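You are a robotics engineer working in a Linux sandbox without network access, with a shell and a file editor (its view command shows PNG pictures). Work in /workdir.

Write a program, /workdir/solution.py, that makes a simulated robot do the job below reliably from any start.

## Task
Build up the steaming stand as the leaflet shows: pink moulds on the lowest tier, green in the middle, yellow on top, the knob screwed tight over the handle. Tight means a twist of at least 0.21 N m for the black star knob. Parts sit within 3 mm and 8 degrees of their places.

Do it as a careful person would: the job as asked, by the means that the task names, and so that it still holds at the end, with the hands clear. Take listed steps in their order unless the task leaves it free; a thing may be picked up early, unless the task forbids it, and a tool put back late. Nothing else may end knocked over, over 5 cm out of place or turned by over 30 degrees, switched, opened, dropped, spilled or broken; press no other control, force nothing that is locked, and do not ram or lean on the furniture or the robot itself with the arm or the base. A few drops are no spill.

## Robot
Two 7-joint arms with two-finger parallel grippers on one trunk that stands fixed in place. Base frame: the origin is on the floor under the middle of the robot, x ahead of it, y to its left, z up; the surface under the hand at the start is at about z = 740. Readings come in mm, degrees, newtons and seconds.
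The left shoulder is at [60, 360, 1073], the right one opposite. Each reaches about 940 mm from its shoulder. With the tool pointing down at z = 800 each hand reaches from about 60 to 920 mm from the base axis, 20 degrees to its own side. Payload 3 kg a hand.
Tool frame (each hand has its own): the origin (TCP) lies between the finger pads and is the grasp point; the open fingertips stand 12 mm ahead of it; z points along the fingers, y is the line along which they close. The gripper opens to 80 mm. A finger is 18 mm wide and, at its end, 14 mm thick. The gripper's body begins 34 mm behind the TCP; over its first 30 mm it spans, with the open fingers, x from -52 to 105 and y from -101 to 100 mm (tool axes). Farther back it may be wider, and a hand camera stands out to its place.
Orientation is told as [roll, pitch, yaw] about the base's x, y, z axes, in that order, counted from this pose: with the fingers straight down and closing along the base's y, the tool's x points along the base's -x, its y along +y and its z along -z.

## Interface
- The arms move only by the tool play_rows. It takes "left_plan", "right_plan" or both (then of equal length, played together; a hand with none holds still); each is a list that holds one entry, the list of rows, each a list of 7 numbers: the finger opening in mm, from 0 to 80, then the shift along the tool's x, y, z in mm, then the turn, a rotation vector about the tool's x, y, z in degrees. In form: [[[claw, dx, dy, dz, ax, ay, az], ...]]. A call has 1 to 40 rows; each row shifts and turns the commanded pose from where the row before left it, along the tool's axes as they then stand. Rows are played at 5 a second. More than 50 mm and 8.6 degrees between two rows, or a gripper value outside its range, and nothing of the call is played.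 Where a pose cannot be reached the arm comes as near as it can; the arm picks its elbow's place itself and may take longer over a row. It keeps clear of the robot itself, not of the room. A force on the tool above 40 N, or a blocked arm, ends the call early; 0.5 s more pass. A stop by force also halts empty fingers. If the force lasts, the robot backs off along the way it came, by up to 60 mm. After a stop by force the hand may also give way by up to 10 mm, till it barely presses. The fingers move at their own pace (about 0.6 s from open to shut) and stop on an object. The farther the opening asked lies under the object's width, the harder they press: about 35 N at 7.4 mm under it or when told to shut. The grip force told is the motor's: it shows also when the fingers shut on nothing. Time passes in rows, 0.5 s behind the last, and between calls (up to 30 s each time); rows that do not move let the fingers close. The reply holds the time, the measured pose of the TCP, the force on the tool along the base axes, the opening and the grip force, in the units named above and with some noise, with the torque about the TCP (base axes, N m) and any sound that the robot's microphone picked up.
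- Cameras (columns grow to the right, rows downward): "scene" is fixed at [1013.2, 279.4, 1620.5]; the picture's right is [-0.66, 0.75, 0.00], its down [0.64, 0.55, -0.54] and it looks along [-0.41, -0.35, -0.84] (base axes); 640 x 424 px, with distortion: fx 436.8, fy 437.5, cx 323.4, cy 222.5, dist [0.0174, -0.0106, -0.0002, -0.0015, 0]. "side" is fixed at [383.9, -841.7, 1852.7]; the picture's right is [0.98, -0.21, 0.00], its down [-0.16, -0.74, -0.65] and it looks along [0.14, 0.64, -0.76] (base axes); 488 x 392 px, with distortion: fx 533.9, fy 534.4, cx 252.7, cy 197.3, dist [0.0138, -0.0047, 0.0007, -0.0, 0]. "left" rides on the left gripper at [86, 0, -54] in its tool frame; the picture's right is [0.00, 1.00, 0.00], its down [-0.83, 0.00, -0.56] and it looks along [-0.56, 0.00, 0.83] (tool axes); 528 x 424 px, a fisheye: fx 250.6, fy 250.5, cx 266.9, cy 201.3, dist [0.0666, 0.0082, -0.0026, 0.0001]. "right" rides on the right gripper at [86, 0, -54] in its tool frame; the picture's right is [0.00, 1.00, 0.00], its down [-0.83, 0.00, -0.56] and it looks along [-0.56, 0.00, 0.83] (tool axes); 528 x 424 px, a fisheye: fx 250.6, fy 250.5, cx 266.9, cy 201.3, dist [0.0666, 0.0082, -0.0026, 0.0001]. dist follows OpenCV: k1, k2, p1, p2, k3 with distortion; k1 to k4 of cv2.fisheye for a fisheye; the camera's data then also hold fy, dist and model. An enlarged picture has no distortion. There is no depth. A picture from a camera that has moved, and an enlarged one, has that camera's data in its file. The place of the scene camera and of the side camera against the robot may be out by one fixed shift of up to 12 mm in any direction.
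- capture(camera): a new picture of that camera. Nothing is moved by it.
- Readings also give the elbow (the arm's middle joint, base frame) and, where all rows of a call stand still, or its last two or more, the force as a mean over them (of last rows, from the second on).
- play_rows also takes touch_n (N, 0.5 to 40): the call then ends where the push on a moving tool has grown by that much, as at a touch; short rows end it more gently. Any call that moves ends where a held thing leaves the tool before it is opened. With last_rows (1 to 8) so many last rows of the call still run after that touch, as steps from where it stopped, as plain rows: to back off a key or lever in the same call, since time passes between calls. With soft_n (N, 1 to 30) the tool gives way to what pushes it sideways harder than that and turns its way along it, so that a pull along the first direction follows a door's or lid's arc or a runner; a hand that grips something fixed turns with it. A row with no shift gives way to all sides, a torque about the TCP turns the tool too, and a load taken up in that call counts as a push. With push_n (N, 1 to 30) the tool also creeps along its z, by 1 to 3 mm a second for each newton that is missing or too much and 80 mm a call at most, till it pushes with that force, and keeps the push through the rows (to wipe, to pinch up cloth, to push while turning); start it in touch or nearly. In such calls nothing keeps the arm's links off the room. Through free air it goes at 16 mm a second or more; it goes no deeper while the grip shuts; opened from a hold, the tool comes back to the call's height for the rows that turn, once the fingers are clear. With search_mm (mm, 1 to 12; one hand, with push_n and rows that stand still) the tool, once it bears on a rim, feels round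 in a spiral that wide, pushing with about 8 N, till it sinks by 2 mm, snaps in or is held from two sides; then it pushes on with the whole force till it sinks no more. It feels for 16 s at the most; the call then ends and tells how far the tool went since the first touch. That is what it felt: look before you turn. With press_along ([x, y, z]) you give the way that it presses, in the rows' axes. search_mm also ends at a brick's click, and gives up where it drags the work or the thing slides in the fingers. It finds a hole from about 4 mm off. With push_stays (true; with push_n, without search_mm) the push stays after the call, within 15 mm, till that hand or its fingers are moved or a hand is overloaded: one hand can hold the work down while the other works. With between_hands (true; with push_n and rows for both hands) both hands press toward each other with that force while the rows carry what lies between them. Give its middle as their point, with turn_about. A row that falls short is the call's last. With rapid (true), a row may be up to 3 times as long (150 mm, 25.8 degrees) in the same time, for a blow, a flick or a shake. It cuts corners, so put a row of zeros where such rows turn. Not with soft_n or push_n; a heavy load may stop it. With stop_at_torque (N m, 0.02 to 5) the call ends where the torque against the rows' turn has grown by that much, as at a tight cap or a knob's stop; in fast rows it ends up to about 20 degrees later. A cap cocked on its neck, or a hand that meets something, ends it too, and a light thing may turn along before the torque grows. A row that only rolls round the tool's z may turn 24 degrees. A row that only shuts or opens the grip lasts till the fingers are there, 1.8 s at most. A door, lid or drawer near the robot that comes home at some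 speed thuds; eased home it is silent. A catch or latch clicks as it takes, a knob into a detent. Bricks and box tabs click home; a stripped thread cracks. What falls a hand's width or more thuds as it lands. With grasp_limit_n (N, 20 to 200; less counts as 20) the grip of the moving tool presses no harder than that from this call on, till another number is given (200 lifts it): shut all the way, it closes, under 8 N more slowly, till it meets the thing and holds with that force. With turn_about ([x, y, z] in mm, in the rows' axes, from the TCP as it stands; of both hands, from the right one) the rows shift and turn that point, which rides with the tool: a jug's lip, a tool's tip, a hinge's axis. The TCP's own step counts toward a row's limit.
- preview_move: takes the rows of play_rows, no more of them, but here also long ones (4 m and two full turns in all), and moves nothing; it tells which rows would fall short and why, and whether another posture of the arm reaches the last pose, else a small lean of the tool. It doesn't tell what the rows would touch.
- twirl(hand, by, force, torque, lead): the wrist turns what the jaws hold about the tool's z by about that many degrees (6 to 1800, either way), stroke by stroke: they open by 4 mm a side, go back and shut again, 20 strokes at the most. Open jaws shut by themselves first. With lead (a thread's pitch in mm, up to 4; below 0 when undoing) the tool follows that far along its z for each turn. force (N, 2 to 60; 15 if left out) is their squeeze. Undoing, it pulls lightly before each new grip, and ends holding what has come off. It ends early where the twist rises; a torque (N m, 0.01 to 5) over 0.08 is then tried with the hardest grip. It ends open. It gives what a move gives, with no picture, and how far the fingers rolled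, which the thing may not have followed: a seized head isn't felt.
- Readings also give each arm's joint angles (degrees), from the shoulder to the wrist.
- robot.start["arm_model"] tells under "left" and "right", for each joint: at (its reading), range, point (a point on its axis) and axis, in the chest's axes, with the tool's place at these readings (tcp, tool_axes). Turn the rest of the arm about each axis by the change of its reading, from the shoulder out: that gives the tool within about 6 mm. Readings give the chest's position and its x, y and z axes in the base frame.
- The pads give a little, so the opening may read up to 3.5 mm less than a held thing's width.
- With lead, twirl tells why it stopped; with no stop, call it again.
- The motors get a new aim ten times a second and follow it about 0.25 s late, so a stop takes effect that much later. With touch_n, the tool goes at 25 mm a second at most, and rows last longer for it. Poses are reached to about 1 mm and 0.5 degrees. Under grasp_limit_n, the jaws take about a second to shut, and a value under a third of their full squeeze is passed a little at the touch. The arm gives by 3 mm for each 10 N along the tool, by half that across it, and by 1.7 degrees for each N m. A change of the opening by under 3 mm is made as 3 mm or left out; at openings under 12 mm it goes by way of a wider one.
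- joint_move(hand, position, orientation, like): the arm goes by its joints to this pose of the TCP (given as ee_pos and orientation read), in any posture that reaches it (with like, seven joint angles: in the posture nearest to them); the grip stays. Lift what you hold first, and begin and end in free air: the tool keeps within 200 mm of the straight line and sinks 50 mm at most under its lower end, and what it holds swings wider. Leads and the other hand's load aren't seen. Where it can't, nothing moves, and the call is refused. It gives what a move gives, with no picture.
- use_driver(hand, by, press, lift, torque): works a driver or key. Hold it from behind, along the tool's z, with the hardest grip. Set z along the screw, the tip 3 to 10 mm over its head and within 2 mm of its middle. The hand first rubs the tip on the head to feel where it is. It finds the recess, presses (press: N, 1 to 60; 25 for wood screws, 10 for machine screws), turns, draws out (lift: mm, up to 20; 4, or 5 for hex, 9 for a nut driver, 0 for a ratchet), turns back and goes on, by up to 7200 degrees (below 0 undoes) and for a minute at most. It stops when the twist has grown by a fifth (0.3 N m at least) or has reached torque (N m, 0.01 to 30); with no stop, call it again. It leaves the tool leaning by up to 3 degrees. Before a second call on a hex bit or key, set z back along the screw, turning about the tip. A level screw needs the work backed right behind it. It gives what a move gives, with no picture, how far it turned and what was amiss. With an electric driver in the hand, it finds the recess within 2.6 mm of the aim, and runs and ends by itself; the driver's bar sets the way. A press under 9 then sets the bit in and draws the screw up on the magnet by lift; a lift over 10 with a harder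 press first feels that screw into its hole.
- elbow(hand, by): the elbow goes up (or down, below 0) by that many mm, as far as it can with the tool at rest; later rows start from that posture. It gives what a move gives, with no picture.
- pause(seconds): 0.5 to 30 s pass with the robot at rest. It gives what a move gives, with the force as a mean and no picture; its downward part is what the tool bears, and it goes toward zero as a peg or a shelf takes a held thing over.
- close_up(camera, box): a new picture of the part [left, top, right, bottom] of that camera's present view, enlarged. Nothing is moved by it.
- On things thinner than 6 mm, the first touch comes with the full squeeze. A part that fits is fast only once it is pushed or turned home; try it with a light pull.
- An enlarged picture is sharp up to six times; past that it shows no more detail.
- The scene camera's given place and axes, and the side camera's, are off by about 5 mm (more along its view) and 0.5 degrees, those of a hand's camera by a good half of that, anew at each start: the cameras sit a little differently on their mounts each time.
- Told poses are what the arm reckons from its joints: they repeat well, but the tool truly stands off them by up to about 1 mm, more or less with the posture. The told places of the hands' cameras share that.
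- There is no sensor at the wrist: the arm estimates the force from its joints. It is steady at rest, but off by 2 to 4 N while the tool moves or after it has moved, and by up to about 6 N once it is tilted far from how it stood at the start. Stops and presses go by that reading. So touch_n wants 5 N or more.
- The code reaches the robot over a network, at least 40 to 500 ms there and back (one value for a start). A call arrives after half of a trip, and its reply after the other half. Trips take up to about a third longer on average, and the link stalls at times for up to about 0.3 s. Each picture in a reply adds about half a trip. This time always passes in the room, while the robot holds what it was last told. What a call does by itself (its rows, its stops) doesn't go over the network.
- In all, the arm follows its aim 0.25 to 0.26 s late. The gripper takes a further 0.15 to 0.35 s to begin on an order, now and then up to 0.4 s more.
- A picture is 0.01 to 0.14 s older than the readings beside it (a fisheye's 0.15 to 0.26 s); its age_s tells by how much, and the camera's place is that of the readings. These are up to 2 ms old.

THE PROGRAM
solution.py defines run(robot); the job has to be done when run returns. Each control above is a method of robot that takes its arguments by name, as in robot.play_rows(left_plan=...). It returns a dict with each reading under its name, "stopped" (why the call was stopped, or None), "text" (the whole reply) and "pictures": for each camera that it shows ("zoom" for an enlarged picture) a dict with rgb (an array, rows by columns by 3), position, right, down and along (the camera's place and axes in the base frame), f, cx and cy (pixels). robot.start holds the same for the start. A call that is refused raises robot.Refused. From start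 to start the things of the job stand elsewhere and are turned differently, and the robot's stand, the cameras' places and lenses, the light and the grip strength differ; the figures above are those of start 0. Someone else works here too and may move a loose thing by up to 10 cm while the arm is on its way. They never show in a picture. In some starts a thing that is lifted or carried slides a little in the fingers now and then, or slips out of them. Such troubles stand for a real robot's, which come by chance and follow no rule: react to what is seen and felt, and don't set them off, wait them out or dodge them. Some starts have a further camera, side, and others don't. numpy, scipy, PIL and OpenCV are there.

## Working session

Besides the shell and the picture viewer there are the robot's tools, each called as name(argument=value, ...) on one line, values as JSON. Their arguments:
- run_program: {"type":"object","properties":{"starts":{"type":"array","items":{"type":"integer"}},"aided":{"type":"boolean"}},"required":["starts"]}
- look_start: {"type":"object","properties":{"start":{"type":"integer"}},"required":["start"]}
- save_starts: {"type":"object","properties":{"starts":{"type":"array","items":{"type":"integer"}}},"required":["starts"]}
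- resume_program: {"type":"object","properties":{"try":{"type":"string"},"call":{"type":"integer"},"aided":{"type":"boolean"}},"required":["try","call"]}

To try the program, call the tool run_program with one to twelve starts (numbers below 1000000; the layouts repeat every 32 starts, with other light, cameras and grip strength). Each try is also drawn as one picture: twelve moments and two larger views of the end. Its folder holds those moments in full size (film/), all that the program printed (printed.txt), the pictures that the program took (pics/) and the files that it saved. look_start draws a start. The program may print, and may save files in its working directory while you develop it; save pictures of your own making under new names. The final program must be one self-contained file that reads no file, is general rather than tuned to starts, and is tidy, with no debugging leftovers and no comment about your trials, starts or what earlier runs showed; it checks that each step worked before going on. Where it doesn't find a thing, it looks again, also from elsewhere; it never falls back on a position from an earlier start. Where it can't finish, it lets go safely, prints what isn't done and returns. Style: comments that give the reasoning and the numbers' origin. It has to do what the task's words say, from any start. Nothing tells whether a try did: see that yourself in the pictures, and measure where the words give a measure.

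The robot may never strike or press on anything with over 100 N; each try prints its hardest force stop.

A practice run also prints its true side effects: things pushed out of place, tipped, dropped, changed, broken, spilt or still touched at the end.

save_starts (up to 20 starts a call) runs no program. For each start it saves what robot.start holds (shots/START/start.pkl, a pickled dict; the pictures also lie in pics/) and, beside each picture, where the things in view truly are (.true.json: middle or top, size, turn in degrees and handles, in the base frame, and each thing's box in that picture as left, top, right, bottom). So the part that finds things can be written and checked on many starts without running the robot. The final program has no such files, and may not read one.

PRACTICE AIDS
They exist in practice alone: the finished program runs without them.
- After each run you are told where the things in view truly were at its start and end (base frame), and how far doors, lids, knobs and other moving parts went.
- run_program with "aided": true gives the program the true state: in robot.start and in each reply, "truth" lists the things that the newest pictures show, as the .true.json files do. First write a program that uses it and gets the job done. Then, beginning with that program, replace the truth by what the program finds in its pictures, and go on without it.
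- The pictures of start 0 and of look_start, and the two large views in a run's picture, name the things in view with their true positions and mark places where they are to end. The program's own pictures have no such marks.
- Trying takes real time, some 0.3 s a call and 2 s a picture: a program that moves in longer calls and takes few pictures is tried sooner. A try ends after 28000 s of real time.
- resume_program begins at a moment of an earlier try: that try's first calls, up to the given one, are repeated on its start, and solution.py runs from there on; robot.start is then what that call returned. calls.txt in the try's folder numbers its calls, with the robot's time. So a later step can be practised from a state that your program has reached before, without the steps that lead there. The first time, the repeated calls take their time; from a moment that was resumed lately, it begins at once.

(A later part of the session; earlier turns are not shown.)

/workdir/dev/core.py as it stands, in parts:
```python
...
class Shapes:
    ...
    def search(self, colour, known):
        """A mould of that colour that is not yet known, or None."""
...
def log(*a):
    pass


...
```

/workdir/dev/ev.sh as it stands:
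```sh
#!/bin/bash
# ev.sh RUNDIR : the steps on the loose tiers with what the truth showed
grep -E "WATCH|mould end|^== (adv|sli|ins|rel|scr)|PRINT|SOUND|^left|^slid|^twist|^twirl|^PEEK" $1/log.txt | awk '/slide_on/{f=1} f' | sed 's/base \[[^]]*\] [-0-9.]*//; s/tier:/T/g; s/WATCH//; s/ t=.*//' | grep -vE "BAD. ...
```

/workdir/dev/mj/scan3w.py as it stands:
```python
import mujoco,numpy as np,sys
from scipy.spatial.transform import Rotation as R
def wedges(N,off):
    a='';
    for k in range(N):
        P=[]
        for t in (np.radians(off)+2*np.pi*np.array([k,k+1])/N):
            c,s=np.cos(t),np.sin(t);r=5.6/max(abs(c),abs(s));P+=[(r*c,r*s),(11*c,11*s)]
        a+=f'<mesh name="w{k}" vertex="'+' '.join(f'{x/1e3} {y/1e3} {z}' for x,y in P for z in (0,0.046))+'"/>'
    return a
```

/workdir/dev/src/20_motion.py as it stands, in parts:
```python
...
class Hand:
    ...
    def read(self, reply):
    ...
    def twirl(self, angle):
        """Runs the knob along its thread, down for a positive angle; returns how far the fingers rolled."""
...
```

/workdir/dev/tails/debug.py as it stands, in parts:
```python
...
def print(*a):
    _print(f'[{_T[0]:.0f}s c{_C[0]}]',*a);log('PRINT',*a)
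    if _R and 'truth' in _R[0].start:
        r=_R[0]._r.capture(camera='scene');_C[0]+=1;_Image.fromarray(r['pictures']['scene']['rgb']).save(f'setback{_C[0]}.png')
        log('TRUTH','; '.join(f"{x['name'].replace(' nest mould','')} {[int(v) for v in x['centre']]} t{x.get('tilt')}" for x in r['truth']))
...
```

```bash
cd /workdir; sed -n '1259,1293p' runs/047_start4/log.txt | grep -vE "PEEK" | cut -c1-260; echo; n=$(grep -n "left its ring" runs/047_start24/log.txt | head -1 | cut -d: -f1); sed -n "$((n-62)),$((n))p" runs/047_start24/log.txt | grep -vE "^shape|^search|face" | cut -c1-220
```

```text
== relay c636 t=1410 ('knob', array([696.35, -30.72, 919.4 ]))
== pick c636 t=1410 left ('knob', array([696.35, -30.72, 919.4 ]))
  play c637 right 29  -> [ 381.3  -500.8  1050.78  180.3     0.2 ] w 80.0 F [ 0.8 -0.5  1.4] J [-25 -34   1 154   1  60 -25] 
  play c638 left 18  -> [696.2 -30.9 994.7 170.3  -0.1] w 46.0 F [ 0.3  0.9 -1.6] J [26 41  8 69 -6 70 25] 
   WATCH c639 BAD base [696. -36.] -99.0 tier:z883 t0 y-1 | g1:dz6 t22 dyaw0 | g3:dz6 t27 dyaw0 | tier:z837 t0 y0 | handle:z913 t0 y-1
fit 264 left knob 1 m 0.97 s 1.0 at [696.03 -35.95 919.4 ] yaw 0.4 lean 0.0 d [-0.32 -0.23 -0.  ]
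  play c640 left 6  -> [696.8 -36.2 980.  180.3   0. ] w 46.0 F [ 1.1  0.1 -1.5] J [27 43  7 69 -5 69 34] 
  play c641 left 5 {'touch_n': 7.0} -> [695.5 -35.2 939.2 180.3   0. ] w 46.0 F [-0.6  0.3 -1.1] J [27 44  6 72 -5 64 35] 
  play c642 left 1  -> [695.5 -35.6 939.6 180.3   0. ] w 29.2 F [ 0.  -1.2 -1.5] J [27 44  6 72 -5 64 35] 
  play c643 left 1  -> [695.5 -35.6 939.6 180.3   0. ] w 29.2 F [-0.8 -1.8 -1.3] J [27 44  6 72 -5 64 35] 
== unscrew c643 t=1429 left
  play c644 left 1  -> [695.7 -35.1 939.4 180.3   0. ] w 46.2 F [-0.9  0.9 -1.3] J [27 44  6 72 -5 64 35] 
  play c645 left 1  -> [695.7 -35.3 939.5 180.3   0. ] w 46.2 F [-0.9  0.9 -1.4] J [27 44  6 72 -5 64 35] 
  play c646 left 6  -> [695.6 -35.3 939.6 169.9  -0. ] w 46.2 F [-0.4  0.5 -1.3] J [26 44  8 72 -6 64 25] 
  play c647 left 1  -> [695.6 -35.5 939.6 169.9   0. ] w 30.7 F [-0.1 -0.4 -1.3] J [26 44  8 72 -6 64 25] 
  play c648 left 1  -> [695.6 -35.5 939.6 170.    0. ] w 30.7 F [-0.9 -0.7 -1.2] J [26 44  8 72 -6 64 25] 
   CALL play_rows {'stop_at_torque': 0.6, 'push_n': 15, 'push_stays': True} | None | left joints allow a turn about the tool's z of: [300.0, -50.0]
  play c649 left 14 {'stop_at_torque': 0.6, 'push_n': 15, 'push_stays': True} -> [696.2 -39.2 938.2 219.5  -0.3] w 31.1 F [-1.1 -3.  13.2] J [32 44  0 72  0 63 72] 
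  play c650 left 6 {'push_n': 1} -> [695.7 -38.5 938.1 219.6  -0.1] w 31.1 F [ 0.7 -3.6  1.6] J [32 44  0 72  0 63 72] 
  play c651 left 1  -> [695.7 -38.6 938.  219.6  -0.1] w 46.0 F [ 0.   1.1 -2. ] J [32 44  0 72  0 63 72] 
  play c652 left 1  -> [695.7 -38.6 938.1 219.6  -0.1] w 46.0 F [ 0.   1.2 -2. ] J [32 44  0 72  0 63 72] 
   CALL twirl {'hand': 'left', 'by': -1000.0, 'force': 3, 'lead': -1.25} | None | fingers rolled: -750.0 strokes: 5
twirl 48.3 {'stopped': None, 'clock': 1506.0, 'fingers rolled': -750.0, 'strokes': 5}
   NEWPLACE c654 t=1506 steaming stand base [699. -30. 837.] tilt 0 nearest old 9.85
   WATCH c654 BAD base [699. -30.] -93.0 p0:dz0 t0 dyaw-3 | p2:dz0 t0 dyaw-3 | tier:z883 t0 y-1 | g1:dz6 t21 dyaw1 | g2:dz6 t16 dyaw-6 | g3:dz6 t27 dyaw-1 | g0:dz0 t0 dyaw-11 | tier:z837 t0 y0 | y2:dz5 t16 dyaw4 | y1:dz5 t17 dyaw-2 | y0:dz6 t28 dyaw24 | y3:dz0
   CALL twirl {'hand': 'left', 'by': -1000.0, 'force': 3, 'lead': -1.25} | the grip shut on nothing | fingers rolled: -8.0 strokes: 2 stopped: the grip shut on nothing
twirl 0.0 {'stopped': 'the grip shut on nothing', 'clock': 1537.6, 'fingers rolled': -8.0, 'strokes': 2}
   NEWPLACE c656 t=1538 steaming stand base [699. -16. 837.] tilt 0 nearest old 14.0
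   WATCH c656 BAD base [699. -16.] -101.0 tier:z883 t0 y0 | g1:dz6 t21 dyaw1 | g2:dz5 t16 dyaw0 | g3:dz6 t29 dyaw-1 | g0:dz0 t0 dyaw3 | tier:z837 t0 y1 | y2:dz5 t16 dyaw2 | y1:dz5 t16 dyaw5 | y0:dz5 t22 dyaw11 | y3:dz0 t0 dyaw7 | handle:z913 t0 y0
  play c657 left 1  -> [695.  -40.3 939.2  81.5  -0. ] w 0.0 F [ 0.4 -0.2 -1.6] J [ 19  47  20  70 -16  66 -59] 
  play c658 left 1  -> [695.  -40.3 939.2  81.5  -0. ] w 0.0 F [ 0.4 -0.3 -1.6] J [ 19  47  20  70 -16  66 -59] 
  play c659 left 5  -> [694.4 -39.9 967.3  81.5   0. ] w 0.0 F [-0.2  0.5 -1.9] J [ 19  45  20  70 -15  68 -59] ?
PRINT Setback: the knob slipped out of the fingers.

  play c368 right 1 {'push_n': 15, 'push_stays': True} -> [646.5  -26.   940.12 181.7   -0.6 ] w 30.9 F [-3.7 -0.8 14.8] J [25 30  6 97 -4 53 30] 
  play c369 right 1 {'push_n': 15, 'push_stays': True} -> [646.5  -25.9  940.12 180.    -0.6 ] w 30.9 F [-3.5 -1.  14.7] J [25 30  5 97 -4 53 32] 
  play c370 right 1 {'push_n': 15, 'push_stays': True} -> [646.5  -25.8  940.12 178.    -0.6 ] w 30.9 F [-3.3 -1.4 14.2] J [26 30  5 97 -4 53 34] 
  play c371 right 1 {'push_n': 15, 'push_stays': True} -> [646.5  -25.8  940.12 176.2   -0.6 ] w 30.9 F [-4.  -0.7 15. ] J [26 30  5 97 -4 53 36] 
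  play c372 right 1 {'push_n': 15, 'push_stays': True} -> [646.8  -25.6  940.12 174.1   -0.6 ] w 30.9 F [-3.1  1.4 13.4] J [26 30  4 97 -3 54 38] 
  play c373 right 6 {'push_n': 1} -> [647.   -25.8  940.12 173.4   -0.4 ] w 30.9 F [0.4 4.  1.2] J [26 30  4 96 -3 54 38] 
  play c374 right 1  -> [646.8  -27.   937.92 172.8   -0.5 ] w 46.0 F [ 0.2  1.6 -0.7] J [26 30  4 97 -3 53 38] 
  play c375 right 1  -> [646.8  -26.9  938.12 172.8   -0.5 ] w 46.0 F [ 0.2  1.6 -0.7] J [26 30  4 97 -3 53 38] 
  play c376 right 1  -> [646.5  -27.   938.32 189.2   -0.3 ] w 46.0 F [-0.8 -0.4 -0.8] J [24 30  7 97 -5 53 23] 
  play c377 right 1  -> [646.7  -27.3  938.12 187.1   -0.3 ] w 46.0 F [-1.8  0.1 -0.8] J [24 30  6 97 -4 53 25] 
  play c378 right 1  -> [646.7  -27.4  938.22 185.1   -0.3 ] w 46.0 F [-2.4  0.2 -0.2] J [24 30  6 97 -4 53 27] 
  play c379 right 1  -> [646.7  -27.3  938.22 182.9   -0.3 ] w 46.0 F [-2.1  0.7  0.8] J [25 30  6 97 -4 53 29] 
  play c380 right 1  -> [646.6  -27.2  938.22 180.9   -0.3 ] w 46.0 F [-1.9  0.7  0.6] J [25 30  5 97 -4 53 31] 
  play c381 right 1  -> [646.4  -26.9  938.22 179.1   -0.3 ] w 46.0 F [-1.2  0.4  0.5] J [25 30  5 97 -4 53 33] 
  play c382 right 1  -> [646.5  -27.   938.12 177.2   -0.3 ] w 46.0 F [-0.3  1.1  0.3] J [26 30  5 97 -3 53 34] 
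  play c383 right 1  -> [646.6  -27.2  938.22 174.9   -0.3 ] w 46.0 F [ 0.4  1.5 -0.2] J [26 30  4 97 -3 53 37] 
  play c384 right 1  -> [646.7  -27.4  938.22 173.    -0.3 ] w 46.0 F [ 0.   1.7 -0.3] J [26 30  4 97 -3 53 38] 
twist 0.39 0.09
   WATCH c385 BAD base [649. -26.] -96.0 tier:z837 t0 y0 | g0:dz9 t0 dyaw0 | tier:z883 t0 y0 | y0:dz5 t13 dyaw0 | y2:dz9 t0 dyaw0 | y3:dz6 t29 dyaw0 | handle:z913 t0 y-1
PEEK tighten []
  play c386 right 5  -> [646.7  -27.   978.52 173.    -0.4 ] w 46.0 F [-1.1  0.1  0.7] J [26 27  4 95 -2 58 38] 
   WATCH c387 BAD base [649. -26.] -96.0 tier:z837 t0 y0 | g0:dz9 t0 dyaw0 | tier:z883 t0 y0 | y0:dz5 t13 dyaw0 | y2:dz9 t0 dyaw0 | y3:dz6 t29 dyaw0 | handle:z913 t0 y-1
fit 183 right knob 1 m 0.98 s 1.0 at [649.12 -26.76 919.92] yaw 11.2 lean 0.14 d [2.98 1.63 0.52]
on 0.98 [2.98 1.63 0.52] 0.14 14.9
== inspect c387 t=1066
  play c388 right 9  -> [491.    61.8  951.32 150.05 -14.9 ] w 46.0 F [-0.7 -0.9  0.7] J [ 46  16   1 117 -21  46  92] 
   WATCH c389 BAD base [649. -26.] -96.0 tier:z837 t0 y0 | g0:dz9 t0 dyaw0 | tier:z883 t0 y0 | y0:dz5 t13 dyaw0 | y2:dz9 t0 dyaw0 | y3:dz6 t29 dyaw0 | handle:z913 t0 y-1
  play c390 right 14  -> [ 518.5  -154.2   950.52  225.05  -15.3 ] w 46.0 F [-0.4  0.4  0.7] J [ 26  -2  -2 145  14  23 -33] 
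   WATCH c391 BAD base [649. -26.] -96.0 tier:z837 t0 y0 | g0:dz9 t0 dyaw0 | tier:z883 t0 y0 | y0:dz5 t13 dyaw0 | y2:dz9 t0 dyaw0 | y3:dz6 t29 dyaw0 | handle:z913 t0 y-1
  play c392 right 16  -> [ 772.6  -156.7   950.52  315.    -15.2 ] w 46.0 F [-0.4  0.2 -0.3] J [  10   49    4   61   10   78 -124] 
   WATCH c393 BAD base [649. -26.] -96.0 tier:z837 t0 y0 | g0:dz9 t0 dyaw0 | tier:z883 t0 y0 | y0:dz5 t13 dyaw0 | y2:dz9 t0 dyaw0 | y3:dz6 t29 dyaw0 | handle:z913 t0 y-1
  play c394 right 16  -> [ 717.6    42.4  1025.42  404.82   14.8 ] w 46.0 F [-2.1  1.6  1.8] J [  18   36   17   79   -9   52 -190] 
   WATCH c395 BAD base [649. -26.] -96.0 tier:z837 t0 y0 | g0:dz9 t0 dyaw0 | tier:z883 t0 y0 | y0:dz5 t13 dyaw0 | y2:dz9 t0 dyaw0 | y3:dz6 t29 dyaw0 | handle:z913 t0 y-1
   WATCH c396 BAD base [649. -26.] -96.0 tier:z837 t0 y0 | g0:dz9 t0 dyaw0 | tier:z883 t0 y0 | y0:dz5 t13 dyaw0 | y2:dz9 t0 dyaw0 | y3:dz6 t29 dyaw0 | handle:z913 t0 y-1
   AROUND shapes396 [(149, 63), (-135, 63), (-45, 63), (43, 33)] yellow [682, -69, 872] t13; yellow [608, -58, 873] t29
fit 184 right tier 5 m 0.56 s 0.43 at [649.43 -26.07 860.  ] yaw -96.51 lean 0.67 d [3.14 2.17 0.  ]
fit 185 right tier 1 m 0.71 s 0.24 at [649.22 -26.28 860.  ] yaw -96.52 lean 0.05 d [2.92 1.96 0.  ]
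fit 186 right tier 5 m 0.54 s 0.42 at [649.5  -24.78 860.  ] yaw -97.71 lean 1.71 d [0.7  0.96 0.  ]
fit 187 right tier 1 m 0.92 s 0.11 at [649.26 -26.01 860.  ] yaw -96.57 lean 0.36 d [ 0.47 -0.27  0.  ]
PRINT Setback: a mould has left its ring.
```

```bash
cd /workdir; dev/ev.sh runs/047_start24 | tail -42 | head -32; echo; for r in 047_start22 047_start27; do dev/ev.sh runs/$r | grep -A12 screw_down; done
```

```text
== inspect c305
    c307  Tz837 t0 y-1 | Tz883 t0 y0
== slide_on c320
    c322  Tz837 t0 y-1 | Tz883 t0 y0
left 0 3.16
slid [-0.08 -0.21 -1.54]
    c330  Tz837 t0 y-1 | Tz883 t0 y0 | handle:z913 t0 y-1
== inspect c330
    c332  Tz837 t0 y-1 | Tz883 t0 y0 | handle:z913 t0 y-1
left 0 7.81
== screw_down c351
twirl 45.4 {'stopped': None, 'clock': 927.3, 'stops so far': 1, 'fingers rolled': 990.0, 'strokes': 7}
    c353  Tz837 t0 y-1 | Tz883 t0 y0 | handle:z913 t0 y-1
PEEK twirl []
twirl 45.4 {'stopped': None, 'clock': 993.0, 'stops so far': 1, 'fingers rolled': 880.0, 'strokes': 6}
    c355  Tz837 t0 y-1 | Tz883 t0 y0 | handle:z913 t0 y-1
PEEK twirl []
twirl 45.4 {'stopped': None, 'clock': 1022.8, 'stops so far': 1, 'fingers rolled': 245.0, 'strokes': 3}
    c357 BAD  Tz837 t0 y-1 | g3:dz0 t0 dyaw-30 | g2:dz0 t0 dyaw-4 | g1:dz0 t0 dyaw30 | g0:dz9 t0 dyaw41 | Tz883 t0 y-1 | y1:dz0 t0 dyaw9 | y0:dz5 t13 dyaw-14 | y2:dz9 t0 
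PEEK twirl []
twist 0.39 0.09
PEEK tighten []
== inspect c387
PRINT Setback: a mould has left its ring.
PRINT Setback: the stand cannot be found.
== inspect c448
== relay c459
twirl 45.1 {'stopped': None, 'clock': 1374.7, 'stops so far': 1, 'fingers rolled': -830.0, 'strokes': 6}
PEEK twirl []
twirl 45.4 {'stopped': None, 'clock': 1438.0, 'stops so far': 1, 'fingers rolled': -710.0, 'strokes': 5}
PEEK twirl []
twirl 29.2 {'stopped': 'it has come off its thread and is still held', 'clock': 1510.1, 'stops so far': 1, 'fingers rolled': -730.0, 'strokes': 7}

== screw_down c349
twirl 45.2 {'stopped': None, 'clock': 824.4, 'stops so far': 1, 'fingers rolled': 1000.0, 'strokes': 7}
    c351  Tz837 t0 y0 | Tz883 t0 y0 | handle:z913 t0 y0
PEEK twirl []
twirl 45.2 {'stopped': None, 'clock': 891.0, 'stops so far': 1, 'fingers rolled': 1000.0, 'strokes': 7}
    c353  Tz837 t0 y0 | Tz883 t0 y0 | handle:z913 t0 y0
PEEK twirl []
twirl 45.0 {'stopped': None, 'clock': 914.4, 'stops so far': 1, 'fingers rolled': 115.0, 'strokes': 2}
    c355  Tz837 t0 y0 | Tz883 t0 y0 | handle:z913 t0 y0
PEEK twirl []
twist 0.65 0.18
    c383  Tz837 t0 y0 | Tz883 t0 y0 | handle:z913 t0 y0
PEEK tighten []
== screw_down c379
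twirl 45.4 {'stopped': None, 'clock': 930.0, 'fingers rolled': 1000.0, 'strokes': 7}
    c381  Tz837 t0 y-1 | Tz883 t0 y0 | handle:z913 t0 y0
PEEK twirl []
twirl 45.1 {'stopped': None, 'clock': 992.7, 'fingers rolled': 930.0, 'strokes': 6}
    c383  Tz837 t0 y-1 | Tz883 t0 y0 | handle:z913 t0 y0
PEEK twirl []
twirl 45.1 {'stopped': None, 'clock': 1020.2, 'fingers rolled': 185.0, 'strokes': 3}
    c385  Tz837 t0 y-1 | Tz883 t0 y0 | handle:z913 t0 y0
PEEK twirl []
twist 0.2 -0.04
    c413  Tz837 t0 y0 | Tz883 t0 y0 | handle:z913 t0 y0
PEEK tighten []
```

```bash
cd /workdir; cat > dev/jolts.py <<'EOF'
import re,glob,sys
for d in sorted(glob.glob('runs/0[2-9]*')):
    if len(sys.argv)>1 and d[5:8]<sys.argv[1]: continue
    try: L=open(d+'/log.txt').read().split('\n')
    except: continue
    step='';out=[];tw=[];state=set();n=0
    for l in L:
        if l.startswith('== '):
            w=l.split()[1]
            if w=='pick': step='pick '+l.split("('")[1].split("'")[0]
            elif w in('screw_on','screw_down','unscrew','right'): step=w
        m=re.search(r"CALL twirl.*'by': ([-0-9.]+).*?'force': ([0-9.]+)",l)
        if m: tw.append(f"{float(m[1]):.0f}/{m[2]}");step='twirl'+str(len(tw))
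        if 'stop_at_torque' in l and 'CALL' in l: step='tighten'
        if 'WATCH' in l:
            spun=[x for x in re.findall(r"([gy]\d):dz(-?\d+) t(\d+) dyaw(-?\d+)",l) if abs(int(x[1]))<3 and abs(int(x[3]))>3 and step.startswith(('tw','ti','scr'))]
            bad={x[0] for x in re.findall(r"([gy]\d):dz(-?\d+) t(\d+)",l) if int(x[2])>6}
            if bad-state: out.append(f"JOLT@{step}")
            elif spun: out.append(f"spun@{step}")
            state|=bad
    if tw or out: print(d[5:],' '.join(tw),'|',' '.join(out[:5]))
EOF
python3 dev/jolts.py | cut -c1-200
```

```text
028_start5  | JOLT@
029_start5  | JOLT@ JOLT@
030_start5  | JOLT@ spun@tighten spun@tighten
032_start27  | JOLT@pick yellow mould
032_start5  | JOLT@pick green mould JOLT@pick green mould JOLT@pick yellow mould
032_start8  | JOLT@pick green mould JOLT@pick green mould JOLT@pick green mould JOLT@pick green mould JOLT@pick yellow mould
032_start9  | JOLT@pick yellow mould JOLT@pick yellow mould
035_start1  | JOLT@pick green mould
035_start5  | JOLT@pick yellow mould
035_start8  | JOLT@pick yellow mould JOLT@pick yellow mould
035_start9  | JOLT@pick green mould
040_start1  | JOLT@pick green mould
040_start5  | JOLT@tighten
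040_start8  | JOLT@tighten
040_start9  | JOLT@pick green mould JOLT@tighten
041_start8  | JOLT@tighten
042_start8 360/3 360/3 360/3 360/3 -360/3 -360/3 -360/3 360/2 360/2 360/2 -360/6 -360/6 -360/6 360/6 360/6 360/6 | 
043_start11 1800/3 1119/3 209/3 | JOLT@pick green mould JOLT@twirl3
043_start12 1800/3 1319/3 419/3 | 
043_start13 1800/3 1269/3 379/3 | 
043_start6 1800/3 1199/3 299/3 | spun@twirl3
045_start15 1000/3 1000/3 1000/3 1000/3 1000/3 1000/3 1000/3 1000/3 1000/3 1000/3 1000/3 1000/3 1000/3 1000/3 1000/3 1000/3 1000/3 1000/3 1000/3 1000/3 1000/3 1000/3 1000/3 1000/3 1000/3 1000/3 1000/3
045_start17 1000/3 1000/3 1000/3 1000/3 711/3 176/3 148/3 148/3 148/3 148/3 | JOLT@pick yellow mould JOLT@pick yellow mould JOLT@pick yellow mould JOLT@twirl1
045_start19 1000/3 1000/3 1000/3 1000/3 1000/3 1000/3 1000/3 1000/3 1000/3 1000/3 1000/3 1000/3 1000/3 1000/3 1000/3 1000/3 1000/3 1000/3 1000/3 1000/3 1000/3 1000/3 1000/3 1000/3 1000/3 1000/3 1000/3
045_start21 1000/3 1000/3 1000/3 1000/3 1000/3 1000/3 1000/3 1000/3 1000/3 1000/3 | 
046_start17 1000/3 1000/3 115/3 | JOLT@ JOLT@pick yellow mould
047_start22 1000/3 1000/3 115/3 | 
047_start24 1000/3 1000/3 245/3 -1000/3 -1000/3 -1000/3 | JOLT@twirl3
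047_start27 1000/3 1000/3 185/3 | 
047_start4 1000/3 1000/3 145/3 -1000/3 -1000/3 | JOLT@twirl2 spun@tighten JOLT@twirl4 spun@twirl5
```

```bash
cd /workdir; for r in 046_start17 047_start4 047_start22 047_start24 047_start27; do echo $r; awk '/== screw_down/{f=1} f' runs/$r/log.txt | grep -E "^left|stop_at_torque.*->|CALL twirl|twist" -B1 | grep -E "play|twirl|twist" | grep -v "^twirl"| cut -c1-150 | sed "s/{'stop_at[^}]*}/TORQ/" | head -12; grep -B3 "== screw_down" runs/$r/log.txt | grep -E "^left|play" | cut -c1-120; done; sed -n 64,80p runs/047_start4/log.txt | cut -c1-170; ls dev/mj
```

```text
046_start17
   CALL twirl {'hand': 'right', 'by': 1000.0, 'force': 3, 'lead': 1.25} | None | fingers rolled: 1000.0 strokes: 7
PEEK twirl []
   CALL twirl {'hand': 'right', 'by': 1000.0, 'force': 3, 'lead': 1.25} | None | fingers rolled: 1000.0 strokes: 7
PEEK twirl []
   CALL twirl {'hand': 'right', 'by': 115.0, 'force': 3, 'lead': 1.25} | None | fingers rolled: 115.0 strokes: 3
   CALL play_rows TORQ | stopped in row 16 (right hand): the torque grew by the amount asked; the
  play c987 right 26 TORQ -> [692.1  -7.7 939.4 186.   -0.4] w 30.3 F [-0.8  2.   1.4] J [26 39  
  play c1008 right 1  -> [692.4  -8.  939.2 170.3  -0.1] w 45.9 F [-0.7 -0.6 -1. ] J [28 39  2 81 -1 60 40] 
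twist 0.46 0.16
  play c974 right 8  -> [689.9  -7.9 958.9 347.4  -0.2] w 28.9 F [ 0.3  1.3 -1.5] J [  28   37    2   81   -2   62 -137]
  play c975 right 5 {'touch_n': 7.0} -> [690.1  -7.1 947.2 347.4  -0.1] w 28.9 F [-1.8 -1.2  0. ] J [  29   38    0   81
left 0 7.89
047_start4
   CALL twirl {'hand': 'right', 'by': 1000.0, 'force': 3, 'lead': 1.25} | None | fingers rolled: 1000.0 strokes: 7
PEEK twirl []
   CALL twirl {'hand': 'right', 'by': 1000.0, 'force': 3, 'lead': 1.25} | None | fingers rolled: 970.0 strokes: 6
PEEK twirl []
   CALL twirl {'hand': 'right', 'by': 145.0, 'force': 3, 'lead': 1.25} | None | fingers rolled: 145.0 strokes: 3
   CALL play_rows TORQ | stopped in row 24 (right hand): the torque grew by the amount asked; the
  play c588 right 26 TORQ -> [696.9  -38.7  939.28 148.9   -0.3 ] w 29.2 F [ 0.1 -1.   2.5] J [28
  play c609 right 1  -> [697.2  -38.5  939.18 133.4   -0.3 ] w 46.2 F [ 0.  -0.1  1. ] J [30 36 -4 86  3 57 72] 
twist 0.42 -0.0
   CALL play_rows TORQ | None | left joints allow a turn about the tool's z of: [300.0, -50.0]
  play c649 left 14 TORQ -> [696.2 -39.2 938.2 219.5  -0.3] w 31.1 F [-1.1 -3.  13.2] J [32 44  0
  play c652 left 1  -> [695.7 -38.6 938.1 219.6  -0.1] w 46.0 F [ 0.   1.2 -2. ] J [32 44  0 72  0 63 72] 
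  play c575 right 8  -> [694.5  -39.2  960.08 269.3   -0.1 ] w 29.2 F [0.7 0.  0.8] J [  6  38  26  84 -18  62 -53] 
  play c576 right 5 {'touch_n': 7.0} -> [694.6  -39.   947.08 269.8   -0.  ] w 29.2 F [-0.8  0.7  2.7] J [  7  39  26  8
left 0 6.83
047_start22
   CALL twirl {'hand': 'left', 'by': 1000.0, 'force': 3, 'lead': 1.25} | None | stops so far: 1 fingers rolled: 1000.0 strokes: 7
PEEK twirl []
   CALL twirl {'hand': 'left', 'by': 1000.0, 'force': 3, 'lead': 1.25} | None | stops so far: 1 fingers rolled: 1000.0 strokes: 7
PEEK twirl []
   CALL twirl {'hand': 'left', 'by': 115.0, 'force': 3, 'lead': 1.25} | None | stops so far: 1 fingers rolled: 115.0 strokes: 2
   CALL play_rows TORQ | stopped in row 22 (left hand): the torque grew by the amount asked; the 
  play c361 left 26 TORQ -> [653.2  -19.9  938.28  -7.2    0.5 ] w 29.1 F [-2.  -0.5  0.2] J [   
  play c382 left 1  -> [653.7  -20.1  937.38 -23.2    0.5 ] w 46.2 F [ 2.7 -1.1 -0.8] J [   3   42   38   87  -28   61 -155] 
twist 0.65 0.18
  play c348 left 8  -> [652.9  -20.5  959.48 150.8   -0.3 ] w 29.1 F [-1.4 -0.3  0.9] J [  2  41  41  86 -29  64  19] 
  play c349 left 5 {'touch_n': 7.0} -> [653.3  -20.5  946.78 150.8   -0.2 ] w 29.1 F [-0.5 -0.3  0.6] J [  2  42  40  86
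left 0 7.43
047_start24
   CALL twirl {'hand': 'right', 'by': 1000.0, 'force': 3, 'lead': 1.25} | None | stops so far: 1 fingers rolled: 990.0 strokes: 7
PEEK twirl []
   CALL twirl {'hand': 'right', 'by': 1000.0, 'force': 3, 'lead': 1.25} | None | stops so far: 1 fingers rolled: 880.0 strokes: 6
PEEK twirl []
   CALL twirl {'hand': 'right', 'by': 245.0, 'force': 3, 'lead': 1.25} | None | stops so far: 1 fingers rolled: 245.0 strokes: 3
   CALL play_rows TORQ | stopped in row 17 (right hand): the torque grew by the amount asked; the
  play c363 right 26 TORQ -> [646.   -26.7  940.32 188.6   -0.2 ] w 30.9 F [0.8 0.1 0.6] J [24 30
  play c384 right 1  -> [646.7  -27.4  938.22 173.    -0.3 ] w 46.0 F [ 0.   1.7 -0.3] J [26 30  4 97 -3 53 38] 
twist 0.39 0.09
   CALL play_rows TORQ | None | left joints allow a turn about the tool's z of: [230.0, -130.0] s
  play c472 left 14 TORQ -> [647.9  -26.1  939.92 151.2    0.  ] w 29.0 F [-4.8  1.8 16.3] J [32 
  play c475 left 1  -> [648.1  -25.5  940.12 151.7    0.  ] w 46.0 F [0.5 0.4 1.1] J [32 35  2 88 -2 57  6] 
  play c350 right 8  -> [646.3  -27.2  958.02 175.8   -0.1 ] w 29.0 F [-0.4  0.1 -1.3] J [33 28 -4 96  2 56 32] 
  play c351 right 5 {'touch_n': 7.0} -> [646.7  -27.9  946.42 175.8   -0.1 ] w 29.0 F [-0.4 -0.4 -0.9] J [33 29 -4 96  2
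left 0 7.81
047_start27
   CALL twirl {'hand': 'left', 'by': 1000.0, 'force': 3, 'lead': 1.25} | None | fingers rolled: 1000.0 strokes: 7
PEEK twirl []
   CALL twirl {'hand': 'left', 'by': 1000.0, 'force': 3, 'lead': 1.25} | None | fingers rolled: 930.0 strokes: 6
PEEK twirl []
   CALL twirl {'hand': 'left', 'by': 185.0, 'force': 3, 'lead': 1.25} | None | fingers rolled: 185.0 strokes: 3
   CALL play_rows TORQ | stopped in row 15 (left hand): the torque grew by the amount asked; the 
  play c391 left 26 TORQ -> [706.3  -12.7  944.22  68.9   -0.  ] w 29.2 F [-1.7  0.6 -0.4] J [ 18
  play c412 left 1  -> [706.7  -13.2  942.62  53.1    0.  ] w 46.2 F [-0.4 -0.2 -0.9] J [ 16  45  21  73 -16  64 -89] 
twist 0.2 -0.04
   CALL play_rows TORQ | stopped in row 5 (left hand): the torque grew by the amount asked; the c
  play c417 left 26 TORQ -> [707.4  -13.2  941.32  87.3    0.2 ] w 30.7 F [-1.6  1.6  0.4] J [ 20
  play c438 left 1  -> [707.5  -13.8  939.42  71.5    0.1 ] w 46.2 F [-1.8 -0.6 -1.2] J [ 18  46  18  72 -14  64 -72] 
  play c378 left 8  -> [705.3  -13.1  958.82  79.5   -0.3 ] w 29.2 F [-1.5  0.5 -0.2] J [ 56  50 -40  71  32  70 -85] 
  play c379 left 5 {'touch_n': 7.0} -> [704.9  -13.1  947.02  79.5   -0.2 ] w 29.2 F [-4.7  1.5 -0.1] J [ 57  51 -41  72
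left 0 7.4
== carry_stand c40 t=94 [-16.07  38.8    0.  ]
  play c41 right 13  -> [705.1  -79.8  974.98 360.1    0.1 ] w 46.0 F [ 0.4 -0.3  0.8] J [  21   32    4   86   -2   61 -155] 
   NEWPLACE c42 t=97 green nest mould [380. -59. 753.] tilt 0 nearest old 130.51
   WATCH c42 base [706. -80.] -90.0 
fit 20 right post 1 m 0.96 s 0.9 at [706.67 -79.66 740.  ] yaw 0.16 lean 0.0 d [ 1.95 -0.14 -0.  ]
fit 21 right post 1 m 0.97 s 0.9 at [706.67 -79.66 740.  ] yaw 0.15 lean 0.0 d [-0.55 -0.14 -0.  ]
  play c43 right 5  -> [706.3  -79.2  959.98 360.1    0.1 ] w 46.0 F [-0.2 -0.7  1.5] J [  21   34    4   87   -3   60 -155] 
  play c44 right 5 {'touch_n': 7.0} -> [707.   -79.2  920.28 359.6   -0.4 ] w 46.0 F [-0.6  0.4  2.9] J [  20   37    4   88   -3   56 -155] 
  play c45 right 1  -> [706.9  -79.4  920.18 359.7   -0.4 ] w 9.9 F [0.3 0.2 3.2] J [  20   37    4   88   -3   56 -155] 
  play c46 right 1  -> [706.9  -79.4  920.18 359.7   -0.4 ] w 9.9 F [0.2 0.3 3.3] J [  20   37    4   88   -3   56 -155] 
  play c47 right 7  -> [690.5  -41.5  925.88 360.2    0.1 ] w 9.9 F [ 1.9  0.7 -7.2] J [  23   36    5   88   -3   56 -152] 
  play c48 right 14  -> [691.   -40.4  921.08 360.2    0.2 ] w 9.9 F [-0.2 -0.4 -2.6] J [  23   37    5   88   -4   56 -151] 
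  play c49 right 1  -> [690.4  -40.   920.28 359.7    0.2 ] w 46.0 F [1.4 0.  1.6] J [  23   37    5   88   -4   55 -151] 
  play c50 right 1  -> [690.3  -40.1  920.18 359.7    0.2 ] w 46.0 F [1.5 0.  1.6] J [  23   37    5   88   -4   55 -151] 
  play c51 right 6  -> [690.7  -41.2  974.88 360.3    0.  ] w 46.0 F [ 0.  -0.3  0.7] J [  22   33    6   85   -4   62 -151] 
   NEWPLACE c52 t=114 steaming stand base [690. -40. 837.] tilt 0 nearest old 43.08
   WATCH c52 base [690. -40.] -90.0 
dyn.py
scan.py
scan2.py
scan3.py
scan3w.py
scan4.py
```

```bash
cd /workdir; head -70 dev/mj/dyn.py; head -30 dev/mj/scan4.py; python3 -c "import mujoco;print(mujoco.__version__)"
```

```text
import mujoco,numpy as np,itertools,sys
from scipy.spatial.transform import Rotation as R
def tier(hub,ring):
    g=''
    for k in range(4):
        c,s=np.cos(k*np.pi/2),np.sin(k*np.pi/2)
        g+=f'<geom type="box" size="0.0025 0.008 0.023" pos="{0.0081*c} {0.0081*s} 0.023" euler="0 0 {90*k}" mass="0.008"/>' if hub=='box' else f'<geom type="mesh" mesh="h" euler="0 0 {90*k}" mass="0.008"/>'
    for x,y in ((.04,.04),(-.04,.04),(-.04,-.04),(.04,-.04)):
        for j in range(12):
            a=j*30;c,s=np.cos(np.radians(a)),np.sin(np.radians(a))
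            g+=f'<geom type="box" size="0.004 0.0075 0.0015" pos="{x+0.027*c} {y+0.027*s} 0.0015" euler="0 0 {a}" mass="0.0012"/>' if ring=='box' else f'<geom type="mesh" mesh="r" pos="{x} {y} 0" euler="0 0 {a}" mass="0.0012"/>'
    return g
def model(hub,ring,mould,dt,solref,solimp,cone,imp,noslip,fr):
    P=[(5.6,-5.6),(5.6,5.6)]+[(11*np.cos(t),11*np.sin(t)) for t in np.linspace(-np.pi/4,np.pi/4,5)]
    H=' '.join(f'{x/1e3} {y/1e3} {z}' for x,y in P for z in (0,0.046))
    Rv=' '.join(f'{r*np.cos(t)} {r*np.sin(t)} {z}' for r in (.0235,.031) for t in (-np.pi/12,np.pi/12) for z in (0,0.003))
    F=' '.join(f'{r*np.cos(t)} {r*np.sin(t)} {z}' for r,z in ((.0195,0),(.02185,.009)) for t in np.arange(24)*np.pi/12)
    B=' '.join(f'{r*np.cos(t)} {r*np.sin(t)} {z}' for r,z in ((.027,.009),(.027,.026)) for t in np.arange(24)*np.pi/12)
    mg='<geom type="mesh" mesh="f" mass="0.008"/>'+('<geom type="cylinder" size="0.027 0.0085" pos="0 0 0.0175" mass="0.025"/>' if mould=='cyl' else '<geom type="mesh" mesh="b" mass="0.025"/>')
    ms=''.join(f'<body pos="{x} {y} {0.074-0.006+dz}" gravcomp="0"><freejoint/>{mg}</body>' for x,y,dz in ((.04,.04,0),(-.04,.04,0),(-.04,-.04,0.003)))
    return mujoco.MjModel.from_xml_string(f'''<mujoco><option timestep="{dt}" cone="{cone}" impratio="{imp}" noslip_iterations="{noslip}" integrator="implicitfast"/>
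    <default><geom solref="{solref}" solimp="{solimp}" friction="{fr} 0.005 0.0001" condim="4"/></default>
    <asset><mesh name="h" vertex="{H}"/><mesh name="r" vertex="{Rv}"/><mesh name="f" vertex="{F}"/><mesh name="b" vertex="{B}"/></asset>
    <worldbody><geom type="plane" size="1 1 1"/><body><freejoint/><geom type="cylinder" size="0.07 0.006" pos="0 0 0.006" mass="0.4"/><geom type="box" size="0.005 0.005 0.0835" pos="0 0 0.0955" mass="0.05"/><geom type="cylinder" size="0.011 0.031" pos="0 0 0.043" mass="0.03"/></body>
    <body pos="0 0 0.074"><freejoint/>{tier(hub,ring)}</body>{ms}</worldbody></mujoco>''')
rng=np.random.default_rng(0)
def trial(m,drop=0.003,yaw=0):
    d=mujoco.MjData(m);d.qpos[7:9]+=rng.uniform(-.0004,.0004,2);d.qpos[10:14]=np.roll(R.from_euler('z',yaw+rng.uniform(-.5,.5),degrees=True).as_quat(),1)
    for k in (14,21,28): d.qpos[k:k+2]+=rng.uniform(-.0004,.0004,2);d.qpos[k+3:k+7]=np.roll(R.from_euler('z',rng.uniform(0,360),degrees=True).as_quat(),1)
    q=d.qpos[28:35].copy();q[2]=0.068+drop;hi=0
    n=int(0.3/m.opt.timestep)
    for i in range(n): d.qpos[28:35]=q;d.qvel[24:30]=0;mujoco.mj_step(m,d)
    for i in range(2*n):
        mujoco.mj_step(m,d);hi=max(hi,d.qpos[16],d.qpos[23])
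    return (hi-0.068)*1e3
if __name__=='__main__':
  for hub,ring,mould in (('box','box','cyl'),('mesh','mesh','mesh'),('mesh','mesh','cyl')):
    for dt,solref,solimp,cone,imp,noslip,fr in ((0.002,'0.004 1','0.95 0.99 0.001','elliptic',10,0,0.6),(0.002,'0.004 1','0.99 0.999 0.001','elliptic',10,3,0.6),(0.002,'0.004 1','0.99 0.999 0.001','elliptic',10,0,1.0),(0.002,'0.004 1','0.95 0.99 0.001','pyramidal',1,3,0.6)):
        m=model(hub,ring,mould,dt,solref,solimp,cone,imp,noslip,fr)
        print(hub,ring,mould,dt,solref,solimp,cone,imp,noslip,fr,np.round([trial(m) for _ in range(8)],1),flush=True)
import mujoco,numpy as np,sys
from scipy.spatial.transform import Rotation as R
from scan3w import wedges
rng=np.random.default_rng(0)
ch=' '.join(f'{a*x/1e3} {b*y/1e3} {z}' for x,y in ((5,4.4),(4.4,5)) for a in (1,-1) for b in (1,-1) for z in (-.0835,.0835))
for flags in ('','nativeccd="disable"','nativeccd="disable" multiccd="disable"'):
  for hub in ('box','w4','w16'):
   for post in ('box','mesh'):
    if hub=='box':
        a='';g=''.join(f'<geom type="box" size="0.002 0.0096 0.023" pos="{0.0076*np.cos(k*np.pi/2)} {0.0076*np.sin(k*np.pi/2)} .023" euler="0 0 {90*k}"/>' for k in range(4))
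    else:
        N=int(hub[1:]);a=wedges(N,45 if N==4 else 0);g=''.join(f'<geom type="mesh" mesh="w{k}"/>' for k in range(N))
    pg='type="box" size="0.005 0.005 0.0835"' if post=='box' else 'type="mesh" mesh="p"'
    m=mujoco.MjModel.from_xml_string(f'<mujoco><option><flag {flags}/></option><asset>{a}<mesh name="p" vertex="{ch}"/></asset><worldbody><geom {pg} pos="0 0 0.0215"/><body><freejoint/>{g}</body></worldbody></mujoco>')
    d=mujoco.MjData(m);n=60000 if hub!='w16' else 20000
    ang=rng.uniform(0,2*np.pi,n);t=10**rng.uniform(-3.5,.2,n);yaw=10**rng.uniform(-2.5,.7,n)
    r=R.from_rotvec(np.c_[t*np.cos(ang),t*np.sin(ang),0*t],degrees=True)*R.from_euler('z',yaw[:,None],degrees=True);Q=r.as_quat()[:,[3,0,1,2]];M=r.as_matrix()
    C=np.array([[x,y,z] for x in (-.005,.005) for y in (-.005,.005) for z in (0,.046)])
    q=np.einsum('nji,kj->nki',M,C);pen=10**rng.uniform(-6.5,-3.8,(n,2))
    X=q[...,0].max(1)-.0056-pen[:,0];lo=q[...,1].max(1)-.0056-pen[:,1];hi=q[...,1].min(1)+.0056
    Y=np.where(rng.random(n)<.5,lo,lo+(hi-lo)*rng.random(n));Z=np.where(rng.random(n)<.5,0,.046);B=[]
    for i in range(n):
        d.qpos[:3]=X[i],Y[i],Z[i];d.qpos[3:]=Q[i]
        mujoco.mj_kinematics(m,d);mujoco.mj_collision(m,d)
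        if d.ncon and -d.contact.dist.min()>0.0015: B.append((t[i],yaw[i],-d.contact.dist.min()*1e3,Z[i]))
    B=np.array(B).reshape(-1,4)
    print(flags[:50].ljust(40),hub,post,len(B),'/',n,np.round(np.percentile(B,(10,50,90),axis=0).T,3).tolist() if len(B) else '',flush=True)
3.10.0
```

```bash
cd /workdir; grep -E "CALL twirl|WATCH" runs/042_start8/log.txt | cut -c1-190 | head -50; for r in 043_start11 043_start6; do awk '/CALL twirl/{f=1} f' runs/$r/log.txt | grep -E "CALL twirl|WATCH|stop_at" | head -8 | cut -c1-230; done
```

```text
   WATCH c311 base [723. -23.] -88.0 tier:z837 t0 y-1 | tier:z883 t0 y-1 | handle:z913 t0 y0
   WATCH c312 base [723. -23.] -88.0 tier:z837 t0 y-1 | tier:z883 t0 y-1 | handle:z913 t0 y0
   CALL twirl {'hand': 'left', 'by': 360, 'force': 3, 'lead': np.float64(1.25)} | None | fingers rolled: 360.0 strokes: 3
   CALL twirl {'hand': 'left', 'by': 360, 'force': 3, 'lead': np.float64(1.25)} | None | fingers rolled: 360.0 strokes: 4
   CALL twirl {'hand': 'left', 'by': 360, 'force': 3, 'lead': np.float64(1.25)} | None | fingers rolled: 360.0 strokes: 4
   CALL twirl {'hand': 'left', 'by': 360, 'force': 3, 'lead': np.float64(1.25)} | None | fingers rolled: 360.0 strokes: 4
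   CALL twirl {'hand': 'left', 'by': -360, 'force': 3, 'lead': np.float64(-1.25)} | None | fingers rolled: -360.0 strokes: 3
   CALL twirl {'hand': 'left', 'by': -360, 'force': 3, 'lead': np.float64(-1.25)} | None | fingers rolled: -360.0 strokes: 3
   CALL twirl {'hand': 'left', 'by': -360, 'force': 3, 'lead': np.float64(-1.25)} | None | fingers rolled: -360.0 strokes: 3
   CALL twirl {'hand': 'left', 'by': 360, 'force': 2, 'lead': np.float64(1.25)} | None | fingers rolled: 360.0 strokes: 3
   CALL twirl {'hand': 'left', 'by': 360, 'force': 2, 'lead': np.float64(1.25)} | None | fingers rolled: 360.0 strokes: 4
   CALL twirl {'hand': 'left', 'by': 360, 'force': 2, 'lead': np.float64(1.25)} | None | fingers rolled: 360.0 strokes: 4
   CALL twirl {'hand': 'left', 'by': -360, 'force': 6, 'lead': np.float64(-1.25)} | None | fingers rolled: -360.0 strokes: 3
   CALL twirl {'hand': 'left', 'by': -360, 'force': 6, 'lead': np.float64(-1.25)} | None | fingers rolled: -360.0 strokes: 3
   CALL twirl {'hand': 'left', 'by': -360, 'force': 6, 'lead': np.float64(-1.25)} | None | fingers rolled: -360.0 strokes: 5
   CALL twirl {'hand': 'left', 'by': 360, 'force': 6, 'lead': np.float64(1.25)} | None | fingers rolled: 360.0 strokes: 3
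   CALL twirl {'hand': 'left', 'by': 360, 'force': 6, 'lead': np.float64(1.25)} | None | fingers rolled: 360.0 strokes: 4
   CALL twirl {'hand': 'left', 'by': 360, 'force': 6, 'lead': np.float64(1.25)} | None | fingers rolled: 360.0 strokes: 4
   CALL twirl {'hand': 'right', 'by': 1800.0, 'force': 3, 'lead': 1.25} | None | fingers rolled: 1160.0 strokes: 7
   WATCH c363 base [680.  78.] -89.0 tier:z837 t0 y-3 | tier:z883 t0 y1 | handle:z913 t0 y1
   CALL twirl {'hand': 'right', 'by': 1118.8, 'force': 3, 'lead': 1.25} | None | fingers rolled: 910.0 strokes: 6
   WATCH c365 base [680.  78.] -89.0 tier:z837 t0 y-3 | tier:z883 t0 y0 | handle:z913 t0 y1
   CALL twirl {'hand': 'right', 'by': 208.8, 'force': 3, 'lead': 1.25} | it turns too hard, or the strokes slip, at about 0.36 N m | fingers rolled: 174.0 strokes: 5 stopped: it turns too hard, or the strokes slip, at about 0.36 N
   WATCH c367 BAD base [680.  76.] -111.0 tier:z837 t0 y-4 | g0:dz0 t0 dyaw-5 | g2:dz6 t20 dyaw-2 | tier:z883 t0 y0 | handle:z913 t0 y0
   CALL play_rows {'stop_at_torque': 0.3, 'push_n': 15, 'push_stays': True} | stopped in row 5 (right hand): the torque grew by the amount asked; the commanded pose is now the measured one | right joints allow a turn about the too
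  play c371 right 16 {'stop_at_torque': 0.3, 'push_n': 15, 'push_stays': True} -> [679.4   77.8  938.22 289.    -0.1 ] w 29.4 F [-0.1  1.5  0.8] J [ 22  48  21  68 -17  66 -66] stopped in row 5 (right hand): the torque grew by the
   CALL twirl {'hand': 'right', 'by': 1800.0, 'force': 3, 'lead': 1.25} | None | fingers rolled: 1080.0 strokes: 7
   WATCH c335 base [ 634. -121.] -91.0 tier:z883 t0 y-1 | tier:z837 t0 y0 | handle:z913 t0 y0
   CALL twirl {'hand': 'right', 'by': 1198.8, 'force': 3, 'lead': 1.25} | None | fingers rolled: 900.0 strokes: 6
   WATCH c337 base [ 634. -121.] -91.0 tier:z883 t0 y-1 | tier:z837 t0 y0 | handle:z913 t0 y0
   CALL twirl {'hand': 'right', 'by': 298.8, 'force': 3, 'lead': 1.25} | it turns too hard, or the strokes slip, at about 0.42 N m | fingers rolled: 207.0 strokes: 6 stopped: it turns too hard, or the strokes slip, at about 0.42 N
   WATCH c339 BAD base [ 634. -121.] -99.0 tier:z883 t0 y-1 | g1:dz0 t0 dyaw15 | g0:dz0 t0 dyaw-9 | g3:dz0 t0 dyaw-5 | tier:z837 t0 y0 | y2:dz9 t0 dyaw9 | y3:dz0 t0 dyaw-4 | handle:z913 t0 y-1
   CALL play_rows {'stop_at_torque': 0.3, 'push_n': 15, 'push_stays': True} | stopped in row 7 (right hand): the torque grew by the amount asked; the commanded pose is now the measured one | right joints allow a turn about the too
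  play c343 right 16 {'stop_at_torque': 0.3, 'push_n': 15, 'push_stays': True} -> [ 635.5  -121.7   937.63  347.4     0.2 ] w 29.3 F [-3.7  0.   1.6] J [  -7   25   32  110  -17   50 -134] stopped in row 7 (right hand): the torque
```

```bash
cd /workdir; cat runs/042_start8/printed.txt | cut -c1-200 | head -40; grep -vE "^fit|CALL|WATCH" runs/042_start8/log.txt | cut -c1-160 | head -40; grep -l "twirl" dev/tails/*.py
```

```text
  play c310 left 19  -> [750.8   37.2  968.26 241.4    0.  ] w 29.0 F [ 0.6 -0.6 -0.7] J [ 38  48 -22  64  17  71  79] 
  play c313 left 8  -> [722.8  -23.9  960.56 242.3   -0.6 ] w 29.0 F [1.1 0.7 0.4] J [ 43  50 -21  62  16  71  86] 
  play c314 left 5 {'touch_n': 7.0} -> [723.1  -23.9  956.16 242.3   -0.6 ] w 29.0 F [0.4 0.3 0. ] J [ 43  50 -21  62  16  71  86] stopped in row 1 (left hand):
left 0 14.84
  play c315 left 31  -> [722.4  -23.9  954.66 242.3   -0.6 ] w 29.0 F [0.7 0.6 0.7] J [ 43  50 -21  62  16  71  86] 
  play c316 left 5 {'touch_n': 7.0} -> [722.2  -23.4  948.76 242.3   -0.6 ] w 29.0 F [ 0.8 -0.6  0.9] J [ 43  50 -20  63  16  70  86] stopped in row 1 (left han
left 0.7 7.44
dev/tails/debug.py
dev/tails/t7.py
```

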